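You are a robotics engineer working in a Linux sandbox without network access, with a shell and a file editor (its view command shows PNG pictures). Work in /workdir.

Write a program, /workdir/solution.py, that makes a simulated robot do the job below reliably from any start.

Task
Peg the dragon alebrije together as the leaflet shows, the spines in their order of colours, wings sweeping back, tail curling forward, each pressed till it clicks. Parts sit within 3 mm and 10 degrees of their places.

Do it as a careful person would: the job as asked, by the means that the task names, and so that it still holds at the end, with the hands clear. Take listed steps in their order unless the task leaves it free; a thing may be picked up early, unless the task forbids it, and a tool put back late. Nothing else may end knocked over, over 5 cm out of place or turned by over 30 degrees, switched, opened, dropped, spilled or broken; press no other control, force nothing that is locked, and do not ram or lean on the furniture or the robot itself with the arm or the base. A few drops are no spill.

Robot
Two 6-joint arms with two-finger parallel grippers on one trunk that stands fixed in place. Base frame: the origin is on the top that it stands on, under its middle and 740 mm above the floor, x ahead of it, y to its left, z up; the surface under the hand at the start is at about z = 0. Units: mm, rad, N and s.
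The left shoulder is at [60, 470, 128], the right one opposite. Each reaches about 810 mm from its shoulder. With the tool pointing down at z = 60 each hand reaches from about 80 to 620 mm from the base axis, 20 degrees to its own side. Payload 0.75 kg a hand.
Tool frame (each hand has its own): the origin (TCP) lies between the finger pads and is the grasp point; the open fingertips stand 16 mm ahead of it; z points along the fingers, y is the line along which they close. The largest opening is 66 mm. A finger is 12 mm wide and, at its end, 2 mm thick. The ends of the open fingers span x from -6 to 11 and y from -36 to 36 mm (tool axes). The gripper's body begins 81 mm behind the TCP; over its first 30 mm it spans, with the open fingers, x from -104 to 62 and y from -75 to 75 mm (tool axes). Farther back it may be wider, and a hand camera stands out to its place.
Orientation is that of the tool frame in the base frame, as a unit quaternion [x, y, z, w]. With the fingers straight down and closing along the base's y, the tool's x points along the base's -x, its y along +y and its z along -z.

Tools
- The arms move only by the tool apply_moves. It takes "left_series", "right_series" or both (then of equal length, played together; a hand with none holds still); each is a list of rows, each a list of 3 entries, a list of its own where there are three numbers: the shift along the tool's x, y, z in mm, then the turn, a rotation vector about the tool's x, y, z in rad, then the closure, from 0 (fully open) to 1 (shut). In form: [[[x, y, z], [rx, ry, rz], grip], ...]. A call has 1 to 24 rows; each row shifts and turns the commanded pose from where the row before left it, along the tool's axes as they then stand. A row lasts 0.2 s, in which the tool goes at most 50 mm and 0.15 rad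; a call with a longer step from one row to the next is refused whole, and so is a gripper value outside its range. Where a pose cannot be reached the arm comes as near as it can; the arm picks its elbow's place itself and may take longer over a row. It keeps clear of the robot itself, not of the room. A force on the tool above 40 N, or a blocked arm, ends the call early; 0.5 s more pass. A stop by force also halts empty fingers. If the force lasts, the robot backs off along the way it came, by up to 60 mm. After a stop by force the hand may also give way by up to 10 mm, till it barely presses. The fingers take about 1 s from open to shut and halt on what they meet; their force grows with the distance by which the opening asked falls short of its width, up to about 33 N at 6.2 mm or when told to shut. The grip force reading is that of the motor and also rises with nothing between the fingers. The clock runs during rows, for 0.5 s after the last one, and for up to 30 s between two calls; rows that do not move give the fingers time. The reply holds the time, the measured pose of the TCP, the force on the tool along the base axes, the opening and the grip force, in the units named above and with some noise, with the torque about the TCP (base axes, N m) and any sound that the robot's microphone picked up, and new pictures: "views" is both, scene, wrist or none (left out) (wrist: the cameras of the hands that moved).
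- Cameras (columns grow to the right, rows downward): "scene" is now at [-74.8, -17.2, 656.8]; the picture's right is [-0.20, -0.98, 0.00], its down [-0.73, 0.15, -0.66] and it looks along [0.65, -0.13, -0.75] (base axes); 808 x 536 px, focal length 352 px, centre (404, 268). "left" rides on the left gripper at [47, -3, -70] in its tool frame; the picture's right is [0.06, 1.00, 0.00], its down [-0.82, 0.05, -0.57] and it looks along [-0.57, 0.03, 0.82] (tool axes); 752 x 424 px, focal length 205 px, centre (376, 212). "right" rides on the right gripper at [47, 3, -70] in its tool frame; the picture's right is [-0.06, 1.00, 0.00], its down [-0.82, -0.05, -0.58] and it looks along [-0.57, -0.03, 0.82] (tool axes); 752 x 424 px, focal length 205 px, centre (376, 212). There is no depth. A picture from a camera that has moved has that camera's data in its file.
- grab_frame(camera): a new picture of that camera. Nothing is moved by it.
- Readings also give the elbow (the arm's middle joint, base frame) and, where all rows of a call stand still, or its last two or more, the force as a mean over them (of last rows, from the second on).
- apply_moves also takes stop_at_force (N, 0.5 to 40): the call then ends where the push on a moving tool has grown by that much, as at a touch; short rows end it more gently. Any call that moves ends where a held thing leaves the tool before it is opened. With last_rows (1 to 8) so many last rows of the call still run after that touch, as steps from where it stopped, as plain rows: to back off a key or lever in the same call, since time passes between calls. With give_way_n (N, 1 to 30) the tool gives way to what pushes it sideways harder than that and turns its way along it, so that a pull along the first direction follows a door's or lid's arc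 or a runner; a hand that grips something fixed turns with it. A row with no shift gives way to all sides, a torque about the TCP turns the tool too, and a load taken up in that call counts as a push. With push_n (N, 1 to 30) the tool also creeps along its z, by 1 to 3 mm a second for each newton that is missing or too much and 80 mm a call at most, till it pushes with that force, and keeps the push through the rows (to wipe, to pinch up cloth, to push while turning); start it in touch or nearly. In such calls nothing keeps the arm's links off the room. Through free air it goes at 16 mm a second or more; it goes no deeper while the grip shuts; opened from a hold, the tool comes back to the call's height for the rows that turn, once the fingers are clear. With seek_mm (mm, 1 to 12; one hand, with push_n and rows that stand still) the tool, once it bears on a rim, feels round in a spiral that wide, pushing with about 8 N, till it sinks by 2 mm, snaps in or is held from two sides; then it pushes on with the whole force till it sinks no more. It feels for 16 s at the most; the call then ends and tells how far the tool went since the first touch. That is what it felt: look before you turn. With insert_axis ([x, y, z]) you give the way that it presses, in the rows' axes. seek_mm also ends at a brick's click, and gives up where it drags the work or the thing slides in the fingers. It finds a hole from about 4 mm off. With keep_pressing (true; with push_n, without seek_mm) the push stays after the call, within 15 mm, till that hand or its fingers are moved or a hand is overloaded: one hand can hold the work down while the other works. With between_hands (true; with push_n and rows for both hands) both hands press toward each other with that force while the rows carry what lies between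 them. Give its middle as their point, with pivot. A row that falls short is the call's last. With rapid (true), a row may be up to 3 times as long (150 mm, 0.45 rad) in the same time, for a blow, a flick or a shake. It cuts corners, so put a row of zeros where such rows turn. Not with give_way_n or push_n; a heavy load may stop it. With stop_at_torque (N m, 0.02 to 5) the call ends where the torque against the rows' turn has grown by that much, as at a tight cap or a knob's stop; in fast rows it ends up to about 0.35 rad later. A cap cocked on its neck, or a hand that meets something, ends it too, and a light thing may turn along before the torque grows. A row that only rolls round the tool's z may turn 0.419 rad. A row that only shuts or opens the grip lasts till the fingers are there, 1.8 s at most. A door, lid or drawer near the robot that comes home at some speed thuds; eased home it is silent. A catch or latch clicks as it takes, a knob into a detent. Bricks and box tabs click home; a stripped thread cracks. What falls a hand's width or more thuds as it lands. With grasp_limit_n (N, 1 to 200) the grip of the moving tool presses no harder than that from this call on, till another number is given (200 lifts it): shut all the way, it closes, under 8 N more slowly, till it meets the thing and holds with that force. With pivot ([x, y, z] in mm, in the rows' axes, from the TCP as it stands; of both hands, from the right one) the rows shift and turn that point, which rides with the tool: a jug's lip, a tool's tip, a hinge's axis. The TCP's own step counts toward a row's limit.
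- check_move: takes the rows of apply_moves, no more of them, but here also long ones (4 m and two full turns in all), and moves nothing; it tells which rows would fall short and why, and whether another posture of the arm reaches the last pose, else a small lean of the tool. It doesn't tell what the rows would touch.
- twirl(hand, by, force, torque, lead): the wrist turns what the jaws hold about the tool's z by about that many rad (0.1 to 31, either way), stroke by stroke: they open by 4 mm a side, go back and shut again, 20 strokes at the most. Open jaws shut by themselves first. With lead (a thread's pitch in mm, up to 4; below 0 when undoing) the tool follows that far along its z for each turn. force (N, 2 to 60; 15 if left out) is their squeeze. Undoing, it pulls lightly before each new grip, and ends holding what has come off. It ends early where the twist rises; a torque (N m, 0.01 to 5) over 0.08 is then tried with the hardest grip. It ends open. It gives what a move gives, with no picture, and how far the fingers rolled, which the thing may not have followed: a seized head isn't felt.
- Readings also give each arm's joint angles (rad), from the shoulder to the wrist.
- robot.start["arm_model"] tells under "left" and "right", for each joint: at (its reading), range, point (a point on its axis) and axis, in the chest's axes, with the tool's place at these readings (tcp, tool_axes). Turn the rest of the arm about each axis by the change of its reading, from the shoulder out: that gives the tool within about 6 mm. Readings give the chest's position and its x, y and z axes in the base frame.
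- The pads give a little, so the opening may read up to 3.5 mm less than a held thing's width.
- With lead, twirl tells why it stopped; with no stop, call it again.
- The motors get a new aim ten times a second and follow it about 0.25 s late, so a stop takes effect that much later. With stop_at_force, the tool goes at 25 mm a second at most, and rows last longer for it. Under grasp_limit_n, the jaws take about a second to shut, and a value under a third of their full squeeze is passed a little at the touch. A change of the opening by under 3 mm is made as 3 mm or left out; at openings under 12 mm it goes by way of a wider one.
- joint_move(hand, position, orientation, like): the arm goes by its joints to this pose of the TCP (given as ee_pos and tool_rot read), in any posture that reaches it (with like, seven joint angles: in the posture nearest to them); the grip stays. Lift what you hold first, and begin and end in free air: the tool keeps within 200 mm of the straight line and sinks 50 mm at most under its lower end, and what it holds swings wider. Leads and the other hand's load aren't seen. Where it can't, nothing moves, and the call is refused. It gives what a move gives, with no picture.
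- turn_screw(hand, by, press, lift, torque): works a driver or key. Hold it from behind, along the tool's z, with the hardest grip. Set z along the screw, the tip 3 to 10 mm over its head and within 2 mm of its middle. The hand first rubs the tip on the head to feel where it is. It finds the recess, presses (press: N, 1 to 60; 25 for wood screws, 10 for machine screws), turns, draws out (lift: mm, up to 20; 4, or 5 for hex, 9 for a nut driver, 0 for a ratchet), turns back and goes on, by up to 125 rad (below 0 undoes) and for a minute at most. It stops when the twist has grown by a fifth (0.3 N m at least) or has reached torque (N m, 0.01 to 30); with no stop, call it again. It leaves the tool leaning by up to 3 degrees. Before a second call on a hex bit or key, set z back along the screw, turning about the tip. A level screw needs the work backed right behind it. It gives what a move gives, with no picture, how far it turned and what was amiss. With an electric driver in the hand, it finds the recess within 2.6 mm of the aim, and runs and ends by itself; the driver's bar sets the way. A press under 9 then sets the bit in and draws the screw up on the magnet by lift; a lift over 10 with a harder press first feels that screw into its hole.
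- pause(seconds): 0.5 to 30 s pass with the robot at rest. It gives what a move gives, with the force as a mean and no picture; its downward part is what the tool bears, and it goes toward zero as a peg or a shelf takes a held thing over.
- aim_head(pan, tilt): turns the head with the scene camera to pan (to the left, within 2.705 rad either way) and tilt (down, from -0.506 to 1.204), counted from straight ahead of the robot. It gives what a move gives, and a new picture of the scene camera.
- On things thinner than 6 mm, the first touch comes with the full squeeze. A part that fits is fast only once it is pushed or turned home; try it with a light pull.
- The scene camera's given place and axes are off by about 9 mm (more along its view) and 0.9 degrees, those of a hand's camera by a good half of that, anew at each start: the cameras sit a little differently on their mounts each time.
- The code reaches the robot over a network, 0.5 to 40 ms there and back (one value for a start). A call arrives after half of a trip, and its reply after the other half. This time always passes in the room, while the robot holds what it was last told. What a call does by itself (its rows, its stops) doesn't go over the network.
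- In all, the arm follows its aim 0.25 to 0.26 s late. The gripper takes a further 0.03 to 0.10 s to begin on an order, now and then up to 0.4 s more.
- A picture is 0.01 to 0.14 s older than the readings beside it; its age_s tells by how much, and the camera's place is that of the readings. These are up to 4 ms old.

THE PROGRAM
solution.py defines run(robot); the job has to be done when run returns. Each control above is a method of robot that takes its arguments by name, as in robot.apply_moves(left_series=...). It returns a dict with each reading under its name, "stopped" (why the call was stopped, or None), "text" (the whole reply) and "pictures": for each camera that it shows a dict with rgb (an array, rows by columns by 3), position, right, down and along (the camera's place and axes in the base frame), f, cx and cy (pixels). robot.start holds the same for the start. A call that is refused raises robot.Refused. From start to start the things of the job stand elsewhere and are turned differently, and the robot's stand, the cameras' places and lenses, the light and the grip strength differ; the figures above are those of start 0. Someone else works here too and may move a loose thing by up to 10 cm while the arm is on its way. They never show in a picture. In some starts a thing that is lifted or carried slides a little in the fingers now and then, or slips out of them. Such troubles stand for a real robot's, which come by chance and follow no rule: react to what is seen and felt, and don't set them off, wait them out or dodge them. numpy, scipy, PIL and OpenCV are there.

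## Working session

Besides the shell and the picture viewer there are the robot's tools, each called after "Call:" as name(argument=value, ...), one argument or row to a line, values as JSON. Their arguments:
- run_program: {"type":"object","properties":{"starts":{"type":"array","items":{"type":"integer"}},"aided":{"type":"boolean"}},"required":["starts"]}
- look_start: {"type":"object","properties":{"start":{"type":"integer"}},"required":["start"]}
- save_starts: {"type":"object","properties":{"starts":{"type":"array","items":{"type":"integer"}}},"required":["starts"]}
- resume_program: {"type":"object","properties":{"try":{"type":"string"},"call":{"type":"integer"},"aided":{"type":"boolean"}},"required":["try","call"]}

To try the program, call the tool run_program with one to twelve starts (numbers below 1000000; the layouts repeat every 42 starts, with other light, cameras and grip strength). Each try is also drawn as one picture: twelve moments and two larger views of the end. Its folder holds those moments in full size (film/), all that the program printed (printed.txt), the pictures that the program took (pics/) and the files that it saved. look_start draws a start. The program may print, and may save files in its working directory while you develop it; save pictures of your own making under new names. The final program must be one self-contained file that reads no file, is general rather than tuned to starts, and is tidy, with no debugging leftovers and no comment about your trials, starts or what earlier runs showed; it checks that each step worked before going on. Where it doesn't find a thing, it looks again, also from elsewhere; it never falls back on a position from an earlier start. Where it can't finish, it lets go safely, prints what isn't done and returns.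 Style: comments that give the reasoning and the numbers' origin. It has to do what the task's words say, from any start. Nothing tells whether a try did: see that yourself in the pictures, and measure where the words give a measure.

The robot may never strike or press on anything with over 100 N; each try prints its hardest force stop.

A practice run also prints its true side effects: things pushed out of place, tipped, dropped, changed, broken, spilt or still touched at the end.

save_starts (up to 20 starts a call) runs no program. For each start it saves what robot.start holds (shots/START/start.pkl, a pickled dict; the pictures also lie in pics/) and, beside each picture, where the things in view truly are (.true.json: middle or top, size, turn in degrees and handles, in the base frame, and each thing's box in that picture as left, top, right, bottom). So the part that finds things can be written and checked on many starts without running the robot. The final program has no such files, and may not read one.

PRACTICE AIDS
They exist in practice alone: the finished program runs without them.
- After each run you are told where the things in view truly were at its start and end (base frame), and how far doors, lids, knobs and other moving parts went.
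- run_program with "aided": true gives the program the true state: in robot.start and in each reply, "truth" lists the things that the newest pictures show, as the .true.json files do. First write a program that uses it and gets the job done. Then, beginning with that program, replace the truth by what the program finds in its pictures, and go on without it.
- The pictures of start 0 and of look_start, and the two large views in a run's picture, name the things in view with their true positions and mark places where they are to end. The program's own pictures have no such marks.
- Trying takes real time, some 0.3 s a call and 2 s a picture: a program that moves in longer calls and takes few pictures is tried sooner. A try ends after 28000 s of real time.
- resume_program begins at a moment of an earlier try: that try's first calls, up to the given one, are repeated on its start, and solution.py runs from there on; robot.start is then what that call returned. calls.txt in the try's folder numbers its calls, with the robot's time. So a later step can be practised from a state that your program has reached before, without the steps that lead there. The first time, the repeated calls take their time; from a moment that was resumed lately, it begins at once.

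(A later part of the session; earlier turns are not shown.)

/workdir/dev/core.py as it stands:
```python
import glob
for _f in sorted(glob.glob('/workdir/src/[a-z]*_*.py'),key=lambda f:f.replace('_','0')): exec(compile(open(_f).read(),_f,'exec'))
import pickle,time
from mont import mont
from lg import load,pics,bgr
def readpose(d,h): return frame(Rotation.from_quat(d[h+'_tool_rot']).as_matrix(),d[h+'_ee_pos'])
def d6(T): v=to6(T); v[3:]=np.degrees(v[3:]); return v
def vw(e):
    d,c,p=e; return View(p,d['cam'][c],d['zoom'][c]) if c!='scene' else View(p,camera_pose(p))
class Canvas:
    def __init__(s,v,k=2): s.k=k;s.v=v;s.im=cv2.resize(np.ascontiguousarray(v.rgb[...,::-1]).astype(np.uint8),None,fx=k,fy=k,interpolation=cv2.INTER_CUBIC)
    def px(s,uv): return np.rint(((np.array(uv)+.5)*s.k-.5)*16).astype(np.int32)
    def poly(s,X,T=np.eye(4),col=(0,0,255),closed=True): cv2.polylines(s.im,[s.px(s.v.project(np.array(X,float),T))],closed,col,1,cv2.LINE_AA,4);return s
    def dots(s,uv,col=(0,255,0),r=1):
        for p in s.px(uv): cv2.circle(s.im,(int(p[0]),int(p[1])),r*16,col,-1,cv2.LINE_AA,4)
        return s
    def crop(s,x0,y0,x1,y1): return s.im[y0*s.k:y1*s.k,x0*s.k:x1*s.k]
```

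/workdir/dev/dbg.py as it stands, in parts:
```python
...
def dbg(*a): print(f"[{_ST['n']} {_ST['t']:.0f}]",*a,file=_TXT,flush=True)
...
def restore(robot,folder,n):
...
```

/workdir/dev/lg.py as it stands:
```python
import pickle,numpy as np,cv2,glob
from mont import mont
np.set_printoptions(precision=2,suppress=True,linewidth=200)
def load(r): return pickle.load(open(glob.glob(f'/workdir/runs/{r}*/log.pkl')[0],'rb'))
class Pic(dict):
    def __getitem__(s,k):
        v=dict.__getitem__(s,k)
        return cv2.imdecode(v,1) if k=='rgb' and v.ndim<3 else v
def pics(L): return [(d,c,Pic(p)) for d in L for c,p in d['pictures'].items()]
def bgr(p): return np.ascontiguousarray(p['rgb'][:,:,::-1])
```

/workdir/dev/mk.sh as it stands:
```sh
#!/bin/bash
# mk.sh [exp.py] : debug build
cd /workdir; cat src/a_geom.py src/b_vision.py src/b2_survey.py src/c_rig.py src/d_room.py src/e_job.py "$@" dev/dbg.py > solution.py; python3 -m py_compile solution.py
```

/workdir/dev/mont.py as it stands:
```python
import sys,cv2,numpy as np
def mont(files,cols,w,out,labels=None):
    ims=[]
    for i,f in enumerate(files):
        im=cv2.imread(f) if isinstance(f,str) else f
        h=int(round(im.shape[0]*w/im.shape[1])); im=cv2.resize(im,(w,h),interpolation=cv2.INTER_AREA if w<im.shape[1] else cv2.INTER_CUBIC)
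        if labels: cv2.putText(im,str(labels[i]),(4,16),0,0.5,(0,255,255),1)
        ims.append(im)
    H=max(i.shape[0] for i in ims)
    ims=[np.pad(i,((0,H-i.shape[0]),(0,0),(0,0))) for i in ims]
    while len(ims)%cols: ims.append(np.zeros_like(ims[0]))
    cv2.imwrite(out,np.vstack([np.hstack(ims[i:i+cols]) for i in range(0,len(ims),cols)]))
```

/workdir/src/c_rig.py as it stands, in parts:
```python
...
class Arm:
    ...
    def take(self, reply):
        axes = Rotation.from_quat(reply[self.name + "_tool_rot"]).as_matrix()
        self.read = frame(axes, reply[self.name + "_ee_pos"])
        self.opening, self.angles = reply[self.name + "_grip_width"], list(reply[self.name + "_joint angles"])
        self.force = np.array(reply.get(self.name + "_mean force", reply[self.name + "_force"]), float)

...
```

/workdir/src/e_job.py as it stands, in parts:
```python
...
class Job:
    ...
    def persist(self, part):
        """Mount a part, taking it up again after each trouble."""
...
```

```bash
cd /workdir; cat src/b_vision.py; cat src/b2_survey.py
```

```text
# ---------------------------------------------------------------------------
# Pictures
# ---------------------------------------------------------------------------


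class View:
    """A picture with the pinhole camera that took it (x right, y down, z ahead)."""

    def __init__(self, picture, pose, zoom=1.0):
        self.rgb = np.asarray(picture["rgb"], np.float32)[..., :3]
        self.pose = pose
        self.f = picture["f"] * zoom
        self.centre = np.array([picture["cx"], picture["cy"]]) - 0.5  # to pixel indices

    def project(self, points, T=np.eye(4)):
        p = carry(inv(self.pose) @ T, points)
        return self.f * p[..., :2] / np.maximum(p[..., 2:], 1.0) + self.centre

    def holds(self, uv, margin=2):
        size = np.array(self.rgb.shape[1::-1])
        return np.all((uv >= margin) & (uv < size - 1 - margin), axis=-1)

    def sample(self, uv, image=None):
        flat = np.asarray(uv, np.float32).reshape(-1, uv.shape[-2], 2)
        image = self.rgb if image is None else image
        out = cv2.remap(image, flat, None, cv2.INTER_LINEAR, borderMode=cv2.BORDER_REPLICATE)
        return out.reshape(uv.shape[:-1] + image.shape[2:])


def camera_pose(picture):
    axes = np.array([picture["right"], picture["down"], picture["along"]], float).T
    return frame(Rotation.from_matrix(axes).as_matrix(), picture["position"])


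def fit_pose(view, T, spread, points, uv, normals=None, noise=0.3, start=None):
    """Pose that brings model points onto their pixels, or onto the edges through them.

    T with its spread (6 standard deviations, in its own axes) is what is expected. Returns the
    pose, each point's miss in px, and the picture's evidence: a 7 x 8 matrix E such that
    |E @ (change of pose, relative change of focal length, 1)| is the misfit in standard deviations.
    """
    def miss(pose, zoom=0.0):
        d = (view.project(points, pose) - view.centre) * (1 + zoom) + view.centre - uv
        return d if normals is None else np.sum(d * normals, axis=1, keepdims=True)

    pose = T if start is None else start
    prior = np.diag(1 / np.asarray(spread, float) ** 2)
    noise *= max(1.0, len(points) / 40) ** 0.5  # close neighbours share their errors
    for scale in (4, 2.5, 1.5, 1, 0.7, 0.7, None):  # a Cauchy weight (px) that narrows as the fit closes in
        r, J = jacobian(lambda v: miss(pose @ from6(v), v[6]).ravel(), np.zeros(7))
        size = np.linalg.norm(r.reshape(len(points), -1), axis=1)
        weight = np.repeat(1 / (noise * np.hypot(1, size / (scale or 0.7))), len(r) // len(points))
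        r, J = weight * r, weight[:, None] * J
        if scale is None:
            return pose, size, np.linalg.qr(np.vstack([np.c_[J, r], np.zeros((8, 8))]), mode="r")[:7]
        J = J[:, :6]
        pose = pose @ from6(-np.linalg.solve(J.T @ J + prior, J.T @ r + prior @ to6(inv(T) @ pose)))


def trace_edge(view, T, a, b, inside, reach, strength):
    """Follow the straight model edge a-b in the picture, at most reach px from its expected place.

    strength(inner colours, outer colours) rates a step from 0 to 1. The line with the best sum
    wins, so wood grain and parts standing in front of the edge do not mislead. Returns the
    model points, their pixels, the edge's normals and the mean rating along the line.
    """
    points = np.linspace(a, b, 60)
    uv = view.project(points, T)
    keep = view.holds(uv, 4) & (carry(inv(view.pose) @ T, points)[:, 2] > 15)
    length = np.linalg.norm(uv[keep][-1] - uv[keep][0]) if keep.sum() > 5 else 0
    if length < 6:
        return np.zeros((0, 3)), np.zeros((0, 2)), np.zeros((0, 2)), 0.0
    stride = max(1, int(2 * keep.sum() / length))
    points, uv = points[keep][::stride], uv[keep][::stride]
    along = (uv[-1] - uv[0]) / np.linalg.norm(uv[-1] - uv[0])
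    normal = np.array([-along[1], along[0]])
    normal *= np.sign(normal @ (uv[0] - view.project(np.array(inside, float), T)))
    steps = np.arange(-2 * int(reach) - 8, 2 * int(reach) + 9)  # half pixels
    colours = view.sample(uv[:, None] + 0.5 * steps[:, None] * normal)
    smooth = ndimage.uniform_filter1d(colours, 3, axis=1)
    rating = strength(smooth[:, :-8], smooth[:, 8:])[:, 4:-4]
    rating = rating * (0.8 + 0.2 * np.tanh(np.abs(smooth[:, 7:-9] - smooth[:, 9:-7]).sum(2) / 60))
    share = (uv - uv[0]) @ along / ((uv[-1] - uv[0]) @ along)
    ends = np.arange(rating.shape[1])
    pairs = np.array([(i, j) for i in ends for j in ends if abs(i - j) <= 4 + 0.25 * length])
    lines = np.rint(pairs[:, :1] * (1 - share) + pairs[:, 1:] * share).astype(int)
    rows = np.arange(len(uv))
    line = lines[np.argmax(rating[rows, lines].sum(1))]
    # The step lies where the colour is half way from the inner to the outer one.
    window = colours[rows[:, None], line[:, None] + 8 + np.arange(-5, 6)]
    inner, outer = window[:, :2].mean(1), window[:, -2:].mean(1)
    span = outer - inner
    mix = np.einsum("nkc,nc->nk", window - inner[:, None], span) / (np.sum(span ** 2, 1)[:, None] + 1e-6)
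    offset = 0.5 * (steps[line + 8] + np.sum(0.5 - np.clip(mix[:, 1:-1], 0, 1), axis=1))
    good = rating[rows, line] > 0.35
    return (points[good], (uv + offset[:, None] * normal)[good], np.tile(normal, (good.sum(), 1)),
            rating[rows, line].mean())


def brightness_step(inner, outer):
    return np.log((inner.sum(-1) + 20) / (outer.sum(-1) + 20))


# Outline of a finger in the tool frame, y counted outward from its gripping face: the tip's
# two inner corners, the end of the far edge, the tip's outer corner, the end of the outer edge.
# Triangulated from hand pictures; it agrees with the stated 12 mm width and 2 mm tip.
FINGER = np.array([[7.1, 0, 15.8], [-2.6, 0, 16], [-11.8, 0, -40], [7.1, 1.7, 15.8], [14, 7.9, -10]])
FINGER_EDGES = ((3, 4, 0.06, 0.9), (0, 1, 0.2, 0.8), (1, 2, 0.05, 0.85))


def finger_edges(opening):
    for side in (-1, 1):
        corners = (FINGER + [0, opening / 2 - 0.5, 0]) * [1, side, 1]
        for i, j, first, last in FINGER_EDGES:
            a, d = corners[i], corners[j] - corners[i]
            yield a + first * d, a + last * d, corners.mean(0)


def darker_inside(inner, outer):
    return np.clip(-brightness_step(inner, outer) / 0.6, 0, 1) * (inner.max(-1) < 110)


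def find_fingers(shots):
    """Pose of the fingers in the tool frame that the camera data name, from (view, opening) pairs.

    The camera's stated place is off by up to about a centimetre, far more than a slot forgives.
    """
    axis = np.arange(-21, 21.1, 1.5)
    tries = np.stack(np.meshgrid(axis, axis, axis), -1).reshape(-1, 3)
    rating = 0
    for view, opening in shots:  # several backgrounds, since a dark one hides the fingers
        soft = cv2.GaussianBlur(view.rgb, (0, 0), 1.5)
        for a, b, inside in finger_edges(opening):
            p, q, c = view.project(np.array([a, b, inside]))
            normal = np.array([p[1] - q[1], q[0] - p[0]]) / np.linalg.norm(q - p)
            normal *= 4 * np.sign(normal @ (p - c))
            uv = view.project(np.linspace(a, b, 5) + tries[:, None])
            rating += darker_inside(view.sample(uv - normal, soft), view.sample(uv + normal, soft)).mean(1)
    T = shift(*tries[np.argmax(rating)])
    for reach in (8, 3):
        found = [trace_edge(v, T, a, b, c, reach, darker_inside) for v, w in shots for a, b, c in finger_edges(w)]
        found = [f if f[3] > 0.55 else (f[0][:0], f[1][:0], f[2][:0], 0) for f in found]
        clear = np.array([f[3] > 0 for f in found]).reshape(len(shots), -1)
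        if not clear.any(0).all():  # each of the six edges has to show in some picture
            return None
        points, uv, normals = (np.concatenate([f[k] for f in found]) for k in range(3))
        T, miss, _ = fit_pose(view, np.eye(4), [6, 6, 6, 0.004, 0.004, 0.004], points, uv, normals, 0.4, T)
    return T if np.mean(miss < 1) > 0.7 else None


# ---------------------------------------------------------------------------
# The drying boards
# ---------------------------------------------------------------------------

BOARD = np.array([[-100, -60, 18], [100, -60, 18], [100, 60, 18], [-100, 60, 18]], float)


def yellowness(rgb):
    """About 0.045 higher on the pale boards than on the oak top, whatever the light and shade."""
    return np.log(rgb + 8) @ np.array([-0.62, 1.0, -0.38], np.float32)


def find_holes(view, surround):
    """Centres of small black blobs in a plain ring; surround is a map that is light on that ring."""
    grey, colourful = view.rgb.mean(2), np.ptp(view.rgb, axis=2)
    light = cv2.dilate(cv2.GaussianBlur(surround, (0, 0), 0.8), np.ones((15, 15), np.uint8))
    dark = (grey < 0.5 * light) & (colourful < 0.3 * light) & (light > 70)
    _, labels, boxes, _ = cv2.connectedComponentsWithStats(dark.astype(np.uint8), connectivity=4)
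    square, centres = np.ones((3, 3), np.uint8), []
    for label, (x, y, w, h, area) in enumerate(boxes):
        if label == 0 or not 8 <= area <= 1500 or not view.holds(np.array([[x, y], [x + w, y + h]]), 4).all():
            continue
        box = np.s_[y - 4:y + h + 4, x - 4:x + w + 4]
        blob = (labels[box] == label).astype(np.uint8)
        grown = cv2.dilate(blob, square)
        ring = cv2.dilate(grown, square) > grown
        level = np.median(light[box][blob > 0])
        if np.mean(surround[box][ring] > 0.68 * level) < 0.8 or np.percentile(grey[box][blob > 0], 25) > 0.35 * level:
            continue
        rim, black = np.median(grey[box][ring]), np.percentile(grey[box][blob > 0], 40)
        weight = np.maximum(np.clip((rim - grey[box]) / (rim - black), 0, 1) * grown, cv2.erode(blob, square))
        centres.append(np.array(ndimage.center_of_mass(weight))[::-1] + [x - 4, y - 4])
    return np.array(centres).reshape(-1, 2)


def fit_board(view, T, spread, reach, sockets):
    """Pose of a board from the four edges of its top and its empty sockets, or None where too little is seen."""
    holes = find_holes(view, view.rgb.mean(2))
    inner = np.stack(np.meshgrid(np.linspace(-85, 85, 12), np.linspace(-48, 48, 8), [18]), -1).reshape(-1, 3)
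    pose = T
    for reach in (reach, max(3, reach / 3), 3):
        uv = view.project(inner, pose)
        if view.holds(uv).sum() < 10:
            return None
        wood = np.median(yellowness(view.sample(uv[view.holds(uv)])))
        eye = carry(inv(pose), view.pose[:3, 3])
        found = []
        for a, b in zip(BOARD, np.roll(BOARD, -1, axis=0)):
            side_shows = (eye - a)[:2] @ (a + b)[:2] > 4 * np.linalg.norm((a + b)[:2])

            def strength(inner, outer):
                lighter = np.clip(brightness_step(inner, outer) / 0.2, -0.5, 1)
                paler = np.clip((yellowness(inner) - yellowness(outer)) / 0.035, -0.5, 1)
                # Where the side shows, its lower edge makes a second step, but from a darker tone.
                tone = inner.sum(2) / (inner.sum(2).max(1, keepdims=True) + 1)
                rating = lighter * tone if side_shows else 0.6 * paler + 0.4 * lighter
                limit = np.where(inner[..., 0] > 240, 0.09, 0.035)  # overexposure shifts the colour
                plain = (np.abs(yellowness(inner) - wood) < limit) & (np.abs(yellowness(outer) - wood) < 0.11)
                return rating * plain * (brightness_step(inner, outer) < 1.3)

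            found.append(trace_edge(view, pose, a, b, (0, 0, 18), reach, strength))
        found = [f for f in found if f[3] > 0.15 and len(f[0]) > 6]
        for socket in sockets:  # each counts as much as a short edge, in both directions
            distance = np.linalg.norm(holes - view.project(np.array([*socket, 18.0]), pose), axis=1)
            if np.any(distance < reach):
                found.append((np.tile([*socket, 18.0], (16, 1)), np.tile(holes[distance.argmin()], (16, 1)),
                              np.tile(np.eye(2), (8, 1))))
        if len(found) < 2:
            return None
        points, uv, normals = (np.concatenate([f[k] for f in found]) for k in range(3))
        pose, miss, evidence = fit_pose(view, T, spread, points, uv, normals, 0.4, pose)
    close = points[miss < 1]
    long_edges, ends = np.sum(np.abs(close[:, 1]) > 59.9), np.sum(np.abs(close[:, 0]) > 99.9)
    on_sockets = len(close) - long_edges - ends
    enough = long_edges + on_sockets / 2 > 15 and ends + on_sockets > 8 and long_edges + ends > 15
    return (pose, evidence) if enough and len(close) > 0.7 * len(points) else None


def stands_out(view, T):
    """How much paler the wood is just inside a board's outline at pose T than just outside it."""
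    points = lattice(range(-112, 113, 2), range(-72, 73, 2))
    beyond = np.maximum(np.abs(points[:, 0]) - 100, np.abs(points[:, 1]) - 60)
    uv = view.project(np.c_[points, np.full(len(points), 18)], T)
    colours = view.sample(uv)
    red, green, blue = colours.T
    wood = view.holds(uv) & (red > np.maximum(green, 60)) & (green > 1.1 * blue) & (blue > 0.35 * red)
    inside, outside = (yellowness(colours[wood & band]) for band in ((beyond < -3) & (beyond > -12), beyond > 3))
    return np.median(inside) - np.median(outside) if min(len(inside), len(outside)) > 30 else 0.0


# ---------------------------------------------------------------------------
# The dragon's body: origin on the table under its middle, x toward the tail.
# All figures are triangulated from hand pictures and scaled to its 321 x 124 mm.
# ---------------------------------------------------------------------------

SLOTS = np.array([[-38 + 24.5 * k, 0, z] for k, z in enumerate([84.6, 87.2, 87.8, 87.7, 86.8, 85.0, 82.4])]
                 + [[-122, -13.5, 118.9], [-122, 13.5, 118.9], [-86, -20, 122.4], [-86, 20, 122.4],
                    [140, 0, 77.7], [-13.5, -29, 83.7], [-13.5, 29, 83.7]])
# Cross sections: x, half width, height of the ridge. The neck lies between -69 and -58.
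SECTIONS = np.array([
    [-160, 12, 104.3], [-143, 21, 111.7], [-122, 29, 119.6], [-90, 33, 124.2], [-76, 32, 122.8],
    [-69, 28, 120.9], [-58, 24, 81.8], [-38, 34, 85.0], [-12, 41, 87.5], [25, 43.5, 88.0],
    [60, 41, 86.9], [90, 36, 84.6], [120, 29, 81.0], [145, 20, 76.9], [158, 13, 72.7]])


def upper_side(x, y):
    """Points of the dragon's upper side, and whether they lie on its well-measured middle part."""
    width, ridge = (np.interp(x, SECTIONS[:, 0], SECTIONS[:, k]) for k in (1, 2))
    u = np.minimum(np.abs(y) / width, 1)
    z = ridge - width * (np.where(x < -63, 0.05, 0.11) * u ** 2 + 0.3 * u ** 6)
    return np.stack([x, y, z], -1), (u < 0.86) & (np.abs(x) < 157) & ((x < -70) | (x > -56))


def fit_slots(view, T, spread):
    """Pose of the bare dragon from the pattern of its slots, or None."""
    seen = find_holes(view, view.rgb.min(2))  # the slots have cream rings
    if len(seen) < 8:
        return None

    def pair(uv, limit):
        distance = np.linalg.norm(uv[:, None] - seen, axis=2)
        near = distance.min(1) < limit
        return near, seen[distance.argmin(1)[near]]

    tries = [T @ on_table(x, y, a) for x in range(-32, 33, 4) for y in range(-32, 33, 4)
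             for a in np.radians(range(-12, 13, 3))]
    uv = np.array([view.project(SLOTS, t) for t in tries])
    rating = np.exp(-(np.linalg.norm(uv[:, :, None] - seen, axis=3).min(2) / 7) ** 2).sum(1)
    best = None
    for index in np.argsort(-rating)[:8]:
        pose = tries[index]
        for limit in (11, 7, 4):
            near, pixels = pair(view.project(SLOTS, pose), limit)
            if near.sum() < 6:
                break
            pose, miss, evidence = fit_pose(view, T, spread, SLOTS[near], pixels, None, 0.15, pose)
        else:
            count = np.sum(miss < 1)
            if count >= 9 and (best is None or count > best[0]):
                best = count, pose, evidence
    return best and best[1:]


class Paint:
    """The dragon's painted pattern as seen from above, learnt while its slots are still empty.

    Later pictures show few free slots; the pattern still gives the whole pose.
    """
    CELL = 0.7  # mm, about what a pixel of a hand camera covers at work

    def __init__(self):
        self.points, self.valid = upper_side(*self.grid(0))
        self.colour = np.zeros(self.points.shape, np.float32)
        self.weight = np.zeros(self.valid.shape, np.float32)

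    def grid(self, border):
        return np.meshgrid(self.CELL * np.arange(-230 - border, 231 + border),
                           self.CELL * np.arange(-60 - border, 61 + border))

    def learn(self, view, T):
        uv = view.project(self.points, T)
        ray = carry(inv(T), view.pose[:3, 3]) - self.points
        steep = np.clip(ray[..., 2] / np.linalg.norm(ray, axis=2), 0, 1)
        black = cv2.morphologyEx((view.rgb.max(2) < 85).astype(np.uint8), cv2.MORPH_OPEN, np.ones((5, 5)))
        _, labels, boxes, _ = cv2.connectedComponentsWithStats(black)
        fingers = cv2.dilate(black * (boxes[labels, 4] > 2000).astype(np.uint8), np.ones((9, 9)))
        weight = view.holds(uv) * (view.sample(uv, fingers) == 0) * steep ** 10 * (steep > 0.6)
        self.colour += view.sample(uv) * weight[..., None]
        self.weight += weight

    def match(self, view, T, reach):
        """Patches of the pattern, and the pixels where they show within reach mm of pose T."""
        half, border = 10, int(reach / self.CELL) + 1
        pattern = self.colour / (self.weight[..., None] + 1e-9)
        x, y = self.grid(border)
        # The step down at the neck would tear the picture apart, so head and back are unrolled separately.
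        unrolled = []
        for low, high in ((-157, -70), (-56, 157)):
            surface = upper_side(np.clip(x, low, high), y)[0]
            surface[..., 0] = x
            uv = view.project(surface, T)
            unrolled.append((uv, view.sample(uv), view.holds(uv, 14)))
        usable = ndimage.uniform_filter((self.valid & (self.weight > 1e-3)).astype(float), 2 * half + 1) > 0.9
        points, pixels = [], []
        for i in range(half, usable.shape[0] - half, 9):
            for j in range(half, usable.shape[1] - half, 9):
                uv, image, shown = unrolled[int(self.points[i, j, 0] > -63)]
                patch = pattern[i - half:i + half + 1, j - half:j + half + 1]
                if not usable[i, j] or not shown[i + border, j + border] or patch.std((0, 1)).max() < 25:
                    continue
                size = half + 2 * border + 1
                score = cv2.matchTemplate(image[i - half:i + size, j - half:j + size], patch, cv2.TM_CCOEFF_NORMED)
                r, c = np.unravel_index(np.argmax(score), score.shape)
                if score[r, c] < 0.8 or not (0 < r < 2 * border and 0 < c < 2 * border):
                    continue
                peak = [k + 0.5 * (s[0] - s[2]) / (s[0] - 2 * s[1] + s[2] - 1e-9)
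                        for k, s in ((i + r, score[r - 1:r + 2, c]), (j + c, score[r, c - 1:c + 2]))]
                points.append(self.points[i, j])
                pixels.append([ndimage.map_coordinates(uv[..., k], np.array(peak)[:, None], order=1)[0] for k in (0, 1)])
        return np.array(points).reshape(-1, 3), np.array(pixels).reshape(-1, 2)

    def fit(self, view, T, spread, reach):
        pose = T
        for reach in (reach, 4, 2):
            points, pixels = self.match(view, pose, reach)
            if len(points) < 10:
                return None
            if reach > 4:  # start from the shift that most patches agree on
                moved = pixels - view.project(points, pose)
                agree = np.linalg.norm(moved[:, None] - moved, axis=2) < 0.5 * reach
                chosen = agree[np.argmax(agree.sum(1))]
                points, pixels = points[chosen], pixels[chosen]
            pose, miss, evidence = fit_pose(view, T, spread, points, pixels, None, 0.4, pose)
        # The rings along the back all look alike, so only patches off that row vouch for the place.
        telling = (np.abs(points[:, 1]) > 11) | (np.abs(points[:, 0] - 36) > 88)
        return (pose, evidence) if np.mean(miss < 1.2) > 0.6 and np.sum(miss[telling] < 1.2) > 10 else None


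# ---------------------------------------------------------------------------
# Finding things anywhere on the table, to about 2 cm
# ---------------------------------------------------------------------------

OAK = np.array([150.0, 117.0, 78.0])  # the top's colour in plain light
HUES = {"red": 356, "orange": 21, "yellow": 45, "green": 118, "blue": 226, "purple": 280, "pink": 333}


def lattice(xs, ys):
    return np.stack(np.meshgrid(xs, ys), -1).reshape(-1, 2).astype(float)


def ramp(value, low, high):
    return np.clip((value - low) / (high - low), 0, 1)


class Cues:
    """Maps of a picture, each from 0 to 1, with the colour cast taken out by way of the table top."""

    def __init__(self, view):
        uv = view.project(np.pad(lattice(range(100, 520, 6), range(-520, 520, 6)), ((0, 0), (0, 1))))
        top = view.sample(uv[view.holds(uv)])
        like_oak = (top[:, 0] > 1.1 * top[:, 1]) & (top[:, 1] > 1.15 * top[:, 2]) & (top[:, 2] > 0.35 * top[:, 0])
        rgb = view.rgb * np.float32(OAK / (np.median(top[like_oak], 0) if like_oak.sum() > 50 else OAK))
        self.hue, self.saturation, value = cv2.split(cv2.cvtColor(rgb / 255, cv2.COLOR_RGB2HSV))
        lit = ramp(value, 0.22, 0.32)  # the arms are darker than that
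        # Wood has a hue of 33 degrees and a saturation under 0.62.
        needed = np.where(self.hue_off(36) < 26, 0.68, 0.33)
        self.paint = lit * ramp(self.saturation - needed, -0.06, 0.06)
        self.teal = self.paint * ramp(self.hue_off(184), 30, 18)
        self.paper = ramp(value, 0.45, 0.55) * ramp(self.saturation, 0.25, 0.17)
        self.wood = lit * (1 - self.paint) * ramp(self.saturation, 0.25, 0.33)
        pale = ramp(cv2.GaussianBlur(yellowness(rgb), (0, 0), 0.8) - yellowness(OAK), 0.008, 0.035)
        self.board = self.wood * pale + 0.5 * (1 - self.wood)  # what is not wood may hide either

    def hue_off(self, hue):
        return np.abs((self.hue - hue + 180) % 360 - 180)


def search(view, layers, around, within, swing):
    """Best place for a flat template, so many mm and rad from a pose, and its rating.

    Each layer is (cue map, height, points, weight): the mean of the cue at these points counts so much.
    """
    cell, radius = 4.0, 66  # in mm, and in cells: the leaflet's template is the widest
    steps = cell * np.arange(-int(within / cell) - radius, int(within / cell) + radius + 1)
    x, y = np.meshgrid(around[0, 3] + steps, around[1, 3] + steps)
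    maps = []
    for cue, height, _, _ in layers:
        uv = view.project(np.stack([x, y, np.full_like(x, height)], -1))
        maps.append(view.sample(uv, cv2.GaussianBlur(np.float32(cue), (0, 0), 0.8)) * view.holds(uv))
    best = -np.inf, None
    for yaw in yaw_of(around) + np.arange(-swing, swing, 0.06):
        rating = 0
        for image, (_, _, points, weight) in zip(maps, layers):
            kernel = np.zeros((2 * radius + 1, 2 * radius + 1), np.float32)
            columns, rows = (np.rint(points @ turn(z=yaw)[:2, :2].T / cell).astype(int) + radius).T
            np.add.at(kernel, (rows, columns), weight / len(points))
            rating = rating + cv2.matchTemplate(image, kernel, cv2.TM_CCORR)
        i, j = np.unravel_index(np.argmax(rating), rating.shape)
        if rating[i, j] > best[0]:
            best = rating[i, j], on_table(x[0, j + radius], y[i + radius, 0], wrap(yaw))
    return best


def dragon_template(cues):
    points = lattice(range(-184, 185, 4), range(-72, 73, 4))
    x, y = points.T
    beyond = np.hypot(np.maximum(np.abs(y) - np.interp(x, *SECTIONS[:, :2].T), 0), np.maximum(np.abs(x) - 158, 0))
    head, inside, outside = x < -63, beyond == 0, (beyond > 10) & (beyond < 26)
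    # Teal is the ground between the painted dots; the slots have cream rings.
    skin = cv2.morphologyEx(np.float32(cues.teal), cv2.MORPH_CLOSE, np.ones((7, 7), np.uint8))
    cream = ramp(cues.saturation, 0.4, 0.25) * skin
    return [(skin, 100, points[head & inside], 0.35), (skin, 65, points[~head & inside], 0.65),
            (skin, 100, points[head & outside], -0.25), (skin, 65, points[~head & outside], -0.35),
            (cream, 120, SLOTS[7:11, :2], 0.15), (cream, 86, SLOTS[:7, :2], 0.15)]


def board_template(cues, standing):
    """The pale top and the paint of the parts that still stand on it, given as points of the board's frame."""
    points = lattice(range(-124, 125, 4), range(-84, 85, 4))
    beyond = np.maximum(np.abs(points[:, 0]) - 100, np.abs(points[:, 1]) - 60)
    layers = [(cues.board, 12, points[beyond < -2], 1.0), (cues.board, 12, points[beyond > 6], -1.0)]
    for height in np.unique(standing[:, 2]):
        level = standing[standing[:, 2] == height, :2]
        layers.append((cues.paint * (1 - cues.teal), height, level, 0.4 * len(level) / len(standing)))
    return layers


def leaflet_template(cues):
    """The sheet's foot, 420 mm long; the frame lies on its middle, with y away from the robot."""
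    beside = np.r_[lattice(range(-250, -221, 4), range(0, 40, 4)), lattice(range(222, 251, 4), range(0, 40, 4))]
    return [(cues.wood, 20, lattice(range(-204, 205, 4), range(-4, 30, 4)), -0.6),
            (cues.paper, 20, lattice(range(-204, 205, 4), range(-4, 30, 4)), 0.6),
            (cues.paper, 0, lattice(range(-204, 205, 4), range(-30, -4, 4)), -0.6), (cues.paper, 0, beside, -0.4)]
```

```bash
cd /workdir; ls runs | tail -30; cat dev/show.sh dev/rg.sh dev/tp.py; grep -n "=====" runs/042_start36*/dbg.txt | head -20
```

```text
038_start7
038_start9
039_start14
040_start14
041_start15
041_start17
041_start18
041_start19
041_start20
041_start21
041_start22
041_start23
041_start24
041_start25
041_start26
041_start9
042_start24
042_start28
042_start29
042_start31
042_start32
042_start33
042_start34
042_start35
042_start36
042_start38
042_start39
042_start40
043_start40
044_start40
#!/bin/bash
# show.sh RUNGLOB PATTERN [maxchars]
for f in /workdir/runs/$1*/dbg.txt; do echo "## $(basename $(dirname $f))"; grep -E "$2" $f | sed 's/  */ /g;s/\[ /[/g;s/ \]/]/g' | cut -c1-${4:-170}; done | head -c ${3:-5000}
#!/bin/bash
# rg.sh RUN n0 n1 [pattern] [chars] [width]
awk -F'[][ ]' -v a=$2 -v b=$3 '$2>=a && $2<=b' /workdir/runs/$1/dbg.txt | grep -E "${4:-.}" | sed 's/  */ /g;s/\[ /[/g;s/ \]/]/g' | cut -c1-${6:-170} | head -c ${5:-4000}
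from core import *
import re,glob,sys
# tp.py NAME GLOBS: in-grip presses: outward.tailward, per step: force, radial reading, dragon tilt
for g in sys.argv[2:]:
  for f in sorted(glob.glob(f'/workdir/runs/{g}')):
    L={d['n']:d for d in pickle.load(open(f+'/log.pkl','rb'))};name='';o=[];c=None
    for l in open(f+'/dbg.txt'):
        if '=====' in l: name=l.split('=====')[1].split()[0]
        if ' press ' in l and name==sys.argv[1]:
            n=int(l[1:].split()[0]);d=L[n];h=list(d['rows'])[0].split('_')[0];T=d['tool'][h];sh=np.array([60,470 if h=='left' else -470])
            out=T[:2,3]-sh;r=np.linalg.norm(out);out/=r;t=[t for t in d['truth'] if 'body' in t['name']][0];ax=np.array([np.cos(np.radians(t['yaw'])),np.sin(np.radians(t['yaw']))])
            F=np.array(d.get(h+'_mean force',d[h+'_force']));c=c or f"r{r:.0f} cos{out@ax:+.2f} flip{int(T[:2,0]@ax>0)}"
            o.append(f"{F[2]:.0f}/{F[:2]@out:+.0f}/t{t['tilt']}")
    print(f.split('/')[-1][-11:],c,' '.join(o))
53:[25 84] ===== red spine board
104:[91 190] ===== orange spine board
132:[131 240] ===== yellow spine board
160:[170 290] ===== green spine board
186:[200 331] ===== blue spine board
214:[243 383] ===== purple spine board
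239:[272 422] ===== pink spine board
264:[302 461] ===== horn board
303:[356 530] ===== horn board
328:[384 568] ===== ear board
353:[417 606] ===== ear board
379:[448 644] ===== tail board
420:[508 732] ===== wing board
449:[546 780] ===== wing board
```

```bash
cd /workdir; cat > dev/r1.py <<'E'
def run(robot):
    job=restore(robot,'042_start36',448)
    for a in job.rig.arms: a.take(robot.start)
    for p in job.parts[11:12]: job.persist(p)
    print([p.state for p in job.parts])
E
bash dev/mk.sh dev/r1.py; cd dev; python tp.py tail '042_*'
```

```text
042_start24 r512 cos+0.92 flip0 6/+13/t0 13/+10/t1
042_start28 r508 cos+0.46 flip0 10/+3/t0 15/+4/t1 17/+4/t4
042_start29 r508 cos+0.47 flip0 10/+2/t0 15/+6/t1 17/+6/t4
042_start31 r503 cos+0.95 flip0 7/+11/t0 13/+9/t1
042_start32 r410 cos-0.07 flip1 10/+1/t0 15/-0/t0
042_start33 r507 cos+0.95 flip0 6/+13/t0 13/+10/t1 17/+10/t3 22/+11/t6
042_start34 r391 cos-0.22 flip0 10/-1/t0 15/-2/t1 20/-4/t1 24/-5/t3
042_start35 r516 cos+0.96 flip0 6/+13/t0 12/+9/t1 17/+9/t3
042_start36 r512 cos+0.94 flip0 6/+12/t0 12/+8/t2 17/+8/t4 21/+8/t7
042_start38 r494 cos+0.27 flip0 7/+9/t0 13/+5/t1
042_start39 r508 cos+0.56 flip0 6/+14/t0 13/+8/t1
042_start40 None 
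```

Call:
resume_program(
  try="042_start36",
  call=448,
  aided=true,
)

```text
start 36: the program ran to its end; ended at 825 s after 177 calls; force stops 0; side effects: none; picture: runs/045_start36/film.png
truly, at the start (base frame, mm): dragon body middle [239.0, -75.0, 62.0], turned -4.0 degrees; red spine middle [504.0, 242.0, 28.0], turned -120.0 degrees; orange spine middle [439.0, 251.0, 31.0], turned -120.0 degrees; yellow spine middle [453.0, 156.0, 34.0], turned -120.0 degrees; green spine middle [389.0, 164.0, 35.0], turned -120.0 degrees; blue spine middle [465.0, 294.0, 34.0], turned -120.0 degrees; purple spine middle [478.0, 199.0, 31.0], turned -120.0 degrees; pink spine middle [414.0, 207.0, 28.0], turned -120.0 degrees; white horn middle [270.0, -496.0, 34.0], turned -76.0 degrees; yellow ear middle [246.0, -399.0, 39.0], turned -76.0 degrees; orange wing middle [292.0, -420.0, 56.0], turned -76.0 degrees; white horn middle [282.0, -544.0, 34.0], turned -76.0 degrees; yellow ear middle [258.0, -447.0, 39.0], turned -76.0 degrees; orange wing middle [331.0, -411.0, 56.0], turned -76.0 degrees; green tail middle [343.0, -521.0, 63.0], turned -76.0 degrees; spine drying board middle [453.0, 214.0, 9.0], turned -120.0 degrees
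truly, at the end (base frame, mm): dragon body middle [127.0, -103.0, 62.0], turned 53.0 degrees; red spine middle [104.0, -132.0, 96.0], turned 53.0 degrees; orange spine middle [119.0, -113.0, 101.0], turned 53.0 degrees; yellow spine middle [134.0, -93.0, 104.0], turned 53.0 degrees; green spine middle [149.0, -74.0, 105.0], turned 53.0 degrees; blue spine middle [164.0, -54.0, 103.0], turned 53.0 degrees; purple spine middle [178.0, -35.0, 99.0], turned 53.0 degrees; pink spine middle [193.0, -15.0, 94.0], turned 53.0 degrees; white horn middle [43.0, -191.0, 137.0], turned 52.0 degrees; yellow ear middle [59.0, -158.0, 145.0], turned 53.0 degrees; orange wing middle [297.0, -420.0, 56.0], turned -75.0 degrees; white horn middle [64.0, -207.0, 137.0], turned 52.0 degrees; yellow ear middle [91.0, -183.0, 145.0], turned 53.0 degrees; orange wing middle [335.0, -409.0, 56.0], turned -75.0 degrees; green tail middle [221.0, 21.0, 124.0], turned 53.0 degrees; spine drying board middle [453.0, 214.0, 9.0], turned -120.0 degrees
['home', 'home', 'home', 'home', 'home', 'home', 'home', 'home', 'home', 'home', 'home', 'home', 'board', 'board']
```

```bash
cd /workdir/dev; python tp.py tail '045_*'; cd ..; bash dev/show.sh 045 "press|PECK|REPLY|hover|held" 3000 200
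```

```text
045_start36 r506 cos+0.94 flip0 8/+10/t0 13/+9/t0 18/+8/t0 21/+9/t1
## 045_start36
[461 666] hover [[-1.1, 0.6, -8.4], [0.2, -0.5, -1.1]] [-0.06 0.13 0.1]
[463 668] REPLY stopped in row 3 (left hand): the held thing left the tool; the commanded pose is now the measured one ['stopped in row 3 (left hand): the held thing left the tool; the commanded pose 
[479 697] hover [[-2.3, 2.2, -2.6], [0.1, 0.0, 0.2]] [0.25 0.14 0.41]
[484 702] held 0.89 [2. 4.58] [-2.88 -1.39 4.58] 11.2
[486 709] held 0.9 [1.5 6.3] [-3.94 -0.61 6.3] 11.2
[488 711] held 0.9 [1.5 7.45] [-4.65 -0.4 7.45] 11.2
[494 716] hover [[-1.3, -2.7, -3.5], [-0.6, 0.9, 0.2], [0.4, -0.5, -1.8]] [-0.8 0.5 0.06]
[496 718] PECK tail (0, 0) 1 [-5.79 2.51 2.3 2.51 5.1]
[500 721] held 0.88 [1.5 8.02] [-5. -0.29 8.02] 11.2
[512 730] hover [[-0.5, 0.2, -6.8], [-0.1, -0.8, -4.1], [-0.6, 0.5, 3.0], [0.5, -0.8, -0.9], [-1.1, 0.6, 1.1], [0.4, 0.4, 0.9]] [0.14 0.16 0.24]
[514 732] PECK tail (0, 0) 3 [-3.13 2.3 5. 2.45 10.6]
[518 735] held 0.89 [1.5 8.02] [-5. -0.29 8.02] 11.2
[522 739] hover [[-1.0, 0.1, -3.9], [0.2, -0.2, 0.1]] [-0.47 0.09 0.2]
[523 739] PECK tail (2, 0) 4 [-3.85 1.95 9.4]
[527 742] held 0.88 [1.5 8.02] [-5. -0.29 8.02] 11.2
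[541 754] hover [[0.2, 0.7, 3.7], [-0.0, 0.4, 3.8], [0.1, 0.6, 2.5], [-0.0, -1.5, -2.6], [0.5, 1.4, 2.6], [-0.4, -1.2, -3.2], [0.3, 1.4, 3.7]] [0.65 -0.09 0.18]
[543 755] PECK tail (-2, 0) 1 [-0.33 2.47 4.4 2.53 5.4]
[547 758] held 0.89 [1.5 8.02] [-5. -0.29 8.02] 11.2
[561 770] hover [[-0.4, 0.8, -4.0], [-1.0, -1.2, -4.3], [0.7, 0.3, -2.5], [-0.2, 0.7, -0.8], [-0.4, -0.8, -0.2], [0.5, 0.7, 2.6], [-0.1, -0.4, -1.0]] [-0.24 0.11 0.31]
[562 770] PECK tail (0, 1.6) 4 [-5.01 1.42 9.8]
[566 773] held 0.88 [1.5 9.17] [-5.7 -0.06 9.17] 11.2
[574 780] hover [[0.6, 0.2, 6.0], [0.9, 0.2, 6.0], [-0.8, 0.5, -1.2], [-0.2, 0.0, -0.6]] [0.27 -0.03 -0.16]
[577 782] PECK tail (0, -1.6) 2 [-4.6 1.15 1.4 1.75 4.5 1.78 7.]
[581 785] held 0.88 [1.5 9.17] [-5.7 -0.06 9.17] 11.2
[595 797] hover [[0.4, -1.4, -11.3], [0.4, -0.6, -0.9], [0.1, 0.6, 2.0], [-0.1, -0.7, -1.6], [0.8, 0.5, 1.7], [-1.1, 0.6, -0.1], [-0.2, -0.7, -1.5]] [-0.09 -0.09 -0.11]
[596 797] PECK tail (4, 0) 3 [-5.54 2.38 7.3]
[600 800] held 0.88 [1.5 9.17] [-5.7 -0.06 9.17] 11.2
[612 810] hover [[-2.6, 1.6, 4.9], [2.3, -0.5, 4.5], [0.6, 0.5, 1.5], [0.6, 0.6, -0.3], [-0.2, -1.0, -1.1], [-0.2, -0.0, 1.5]] [0.19 -0.46 0.2]
[616 813] PECK tail (-4, 0) 1 [-2.52 2.89 1.2 4.08 1.1 5.52 2.5 7.64 1.5]
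[617 815] press 8 0.3 [3.75 9.47 8.01] 11.2
[618 816] press 13 0.4 [4.08 8.62 13.1] 11.2
[619 818] press 18 0.8 [4.09 7.23 18.24] 11.2
[620 820] REPLY None ['heard: snap']
[620 820] press 24 9.8 [4.71 7.6 20.91] 11.5
```

```bash
cd /workdir; bash dev/rg.sh 042_start36 448 508 "press|PECK|REPLY|held|closed" 2500 160; cd dev; cat > t1.py <<'E'
from core import *
import sys
L=pickle.load(open(f'/workdir/runs/{sys.argv[1]}/log.pkl','rb'))
for d in L:
    if d['pictures'] and 'truth' in d:
        t=[t for t in d['truth'] if sys.argv[2] in t['name']]
        if t: print(d['n'],{k:v for k,v in t[0].items() if k in('middle','tilt','yaw','size')})
E
python t1.py 045_start36 tail | head -30
```

```text
[463 668] REPLY stopped in row 3 (left hand): the held thing left the tool; the commanded pose is now the measured one ['stopped in row 3 (left hand): the held 
[482 699] closed 11.2 [0.34 -1.06 4.57] [0.08 0.13 0.16 0.03 -0.12 0.59]
[486 703] held 0.92 [1.5 1.72] [-1.13 -1.3 1.72] 11.2
[488 710] held 0.92 [1.5 4.01] [-2.63 -0.97 4.01] 11.2
[490 712] held 0.92 [1. 3.44] [-2.26 -0.56 3.44] 11.2
[499 719] PECK tail (0, 0) 2 [-4.34 4.82 2.6 5.92 1.6 6.92 2.6]
[500 721] press 8 5.8 [4.29 11.05 6.14] 11.2
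[501 723] press 13 6.9 [3.22 7.16 12.28] 11.2
[502 724] press 18 9.0 [3.63 7.09 16.8] 11.2
[503 726] REPLY None ['heard: snap']
[503 726] press 24 14.1 [4.49 7.05 20.66] 11.2
456 {'size': [47.0, 12.0, 118.0], 'yaw': -76.0, 'tilt': 3}
470 {'size': [47.0, 12.0, 118.0], 'yaw': -76.0, 'tilt': 3}
473 {'size': [47.0, 12.0, 118.0], 'yaw': -76.0, 'tilt': 3}
475 {'size': [47.0, 12.0, 118.0], 'yaw': -76.0, 'tilt': 3}
480 {'size': [47.0, 12.0, 118.0], 'yaw': -76.0, 'tilt': 4}
484 {'size': [47.0, 12.0, 118.0], 'yaw': -77.0, 'tilt': 2}
486 {'size': [47.0, 12.0, 118.0], 'yaw': 53.0, 'tilt': 2}
488 {'size': [47.0, 12.0, 118.0], 'yaw': 53.0, 'tilt': 4}
500 {'size': [47.0, 12.0, 118.0], 'yaw': 52.0, 'tilt': 9}
518 {'size': [47.0, 12.0, 118.0], 'yaw': 52.0, 'tilt': 8}
527 {'size': [47.0, 12.0, 118.0], 'yaw': 52.0, 'tilt': 8}
547 {'size': [47.0, 12.0, 118.0], 'yaw': 52.0, 'tilt': 8}
566 {'size': [47.0, 12.0, 118.0], 'yaw': 52.0, 'tilt': 8}
581 {'size': [47.0, 12.0, 118.0], 'yaw': 52.0, 'tilt': 9}
600 {'size': [47.0, 12.0, 118.0], 'yaw': 52.0, 'tilt': 9}
```

```bash
cd /workdir/dev; cat > t2.py <<'E'
from core import *
import sys,glob,re
for f in sorted(glob.glob(f'/workdir/runs/{sys.argv[1]}')):
    L={d['n']:d for d in pickle.load(open(f+'/log.pkl','rb')) if d['pictures']};name='';o=[]
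    for l in open(f+'/dbg.txt'):
        if '=====' in l:
            name=l.split('=====')[1].split()[0]
            if name==sys.argv[2]: o.append('|')
        if ' held ' in l and name==sys.argv[2]:
            n=int(l[1:].split()[0]);v=[float(x) for x in re.findall(r'-?\d+\.?\d*',l.split('held')[1])]
            d=L[n];T=d['tool']['right']
            ts=[t for t in d['truth'] if sys.argv[2] in t['name']]
            key=[k for k in ts[0] if k in('middle','center','centre','pos','position')] if ts else []
            t=min(ts,key=lambda t:np.linalg.norm(np.array(t[key[0]])-T[:3,3])) if key else (ts[0] if ts else {'tilt':None})
            o.append(f"q{v[0]:.2f} {v[1]:.1f},{v[2]:.1f} t{t['tilt']};")
        if 'PECK' in l and name==sys.argv[2]: o.append('P')
    print(f.split('/')[-1],' '.join(o))
E
python t2.py '042_*' tail;python t2.py '042_*' wing; python - <<'E'
import pickle
L=pickle.load(open('/workdir/runs/045_start36/log.pkl','rb'))
print([d for d in L if d['pictures']][0]['truth'][0])
E
grep PIC /workdir/runs/045_start36/dbg.txt | tr '\n' ' '
```

```text
042_start24 | q0.98 0.0,0.0 t3; q0.94 0.5,0.6 t3; q0.95 1.0,0.0 t2; P
042_start28 | q0.94 0.0,0.6 t1; q0.91 0.5,4.0 t2; q0.91 1.0,4.0 t3; P q0.95 0.5,2.3 t4; P q0.95 0.5,2.3 t2; P q0.95 0.5,1.1 t2; P
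042_start29 | q0.97 0.0,0.0 t1; q0.93 0.5,1.7 t3; q0.93 0.5,1.7 t2; P q0.93 0.5,1.7 t3; P
042_start24 | q0.97 0.5,0.6 t2; q0.88 1.0,1.7 t1; q0.87 1.0,1.7 t2; P q0.87 1.0,1.7 t3; P q0.87 1.0,1.7 t2; P q0.88 1.0,1.7 t2; P | q0.97 0.0,0.0 t1; q0.90 0.5,0.6 t1; q0.91 0.5,0.6 t1; P q0.90 0.5,0.6 t2; P
042_start28 | q0.96 0.5,0.6 t1; q0.83 0.5,0.6 t2; q0.84 0.5,1.1 t1; P | q0.97 0.0,0.0 t2; q0.88 0.0,0.0 t3; q0.89 0.0,0.0 t2; P
042_start29 | q0.93 0.0,0.0 t1; q0.76 0.0,0.0 t2; q0.78 0.5,0.6 t1; P | q0.94 0.0,0.0 t1; q0.78 0.0,0.0 t3; q0.79 0.0,0.0 t2; P
042_start31 | q0.94 0.5,0.6 t1; q0.81 1.0,4.6 t2; q0.81 1.0,4.6 t1; P | q0.88 0.0,0.0 t2; q0.82 0.0,0.0 t1; q0.82 0.0,0.0 t0; P
042_start32 | q0.93 0.0,0.0 t1; q0.90 0.0,0.0 t2; q0.88 0.0,0.0 t1; P | q0.96 0.0,0.0 t1; q0.90 0.0,0.0 t2; q0.91 0.0,0.0 t2; P q0.89 0.0,0.0 t1; P
042_start33 | q0.97 0.0,0.0 t1; q0.87 0.0,0.0 t0; q0.86 0.0,0.0 t1; P | q0.96 0.0,0.0 t2; q0.88 0.5,1.1 t1; q0.89 0.5,1.1 t1; P
042_start34 | q0.97 0.0,0.0 t1; q0.91 0.0,0.0 t2; q0.90 0.0,0.0 t2; P | q0.97 0.0,0.0 t1; q0.91 0.0,0.0 t3; q0.90 0.0,0.0 t2; P
042_start35 | q0.92 0.0,0.0 t1; q0.81 0.5,2.9 t2; q0.81 0.5,2.9 t1; P | q0.93 0.0,0.0 t1; q0.80 0.5,0.6 t1; q0.79 0.5,0.6 t1; P
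042_start36 | q0.96 0.0,0.0 t1; q0.84 0.0,0.0 t1; q0.82 0.5,0.6 t1; P | q0.92 1.0,1.1 t2; q0.76 1.5,2.3 t1; q0.78 1.5,2.3 t3; P
042_start38 | q0.96 0.0,0.0 t2; q0.82 0.0,0.0 t3; | q0.76 1.5,1.7 t3; q0.76 1.5,1.7 t3; P q0.76 1.5,1.7 t3; P | q0.95 0.5,0.6 t2; q0.78 1.0,1.1 t3; q0.78 1.0,1.1 t3; P
042_start39 | q0.97 0.5,0.6 t1; q0.87 1.0,1.7 t1; q0.88 1.0,1.7 t2; P q0.85 1.0,1.7 t3; P q0.91 0.5,1.1 t2; P q0.90 0.0,0.6 t2; P | q0.96 0.0,0.0 t1; q0.87 0.5,1.1 t2; q0.87 1.0,1.7 t2; P q0.88 1.0,1.7 t2; P
042_start40 
{'name': 'dragon body', 'centre': [229.0, -2.0, 62.0], 'size': [321.0, 141.0, 124.0], 'yaw': 33.0, 'tilt': 0, 'foot_top_z': [0.0, 124.0]}
[456 660] PIC 0 left [470 680] PIC 1 left [473 691] PIC 2 right [475 694] PIC 3 right [480 698] PIC 4 right [484 702] PIC 5 right [486 709] PIC 6 right [488 711] PIC 7 right [500 721] PIC 8 right [518 735] PIC 9 right [527 742] PIC 10 right [547 758] PIC 11 right [566 773] PIC 12 right [581 785] PIC 13 right [600 800] PIC 14 right Traceback (most recent call last):
  File "/workdir/dev/t2.py", line 11, in <module>
    d=L[n];T=d['tool']['right']
      ~^^^
KeyError: 490
```

```bash
cd /workdir; cat dev/sh.py; cd dev; python sh.py 045_start36 3 560 - 4 5 6 7 8 12
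```

```text
# sh.py run cols width crop(x0,y0,x1,y1|-) ids...
from lg import *
import sys
P=pics(load(sys.argv[1]));ids=[int(a) for a in sys.argv[5:]]
c=None if sys.argv[4]=='-' else [int(a) for a in sys.argv[4].split(',')]
mont([bgr(P[i][2])[c[1]:c[3],c[0]:c[2]] if c else bgr(P[i][2]) for i in ids],int(sys.argv[2]),int(sys.argv[3]),'/workdir/tmp/m.png',ids)
```

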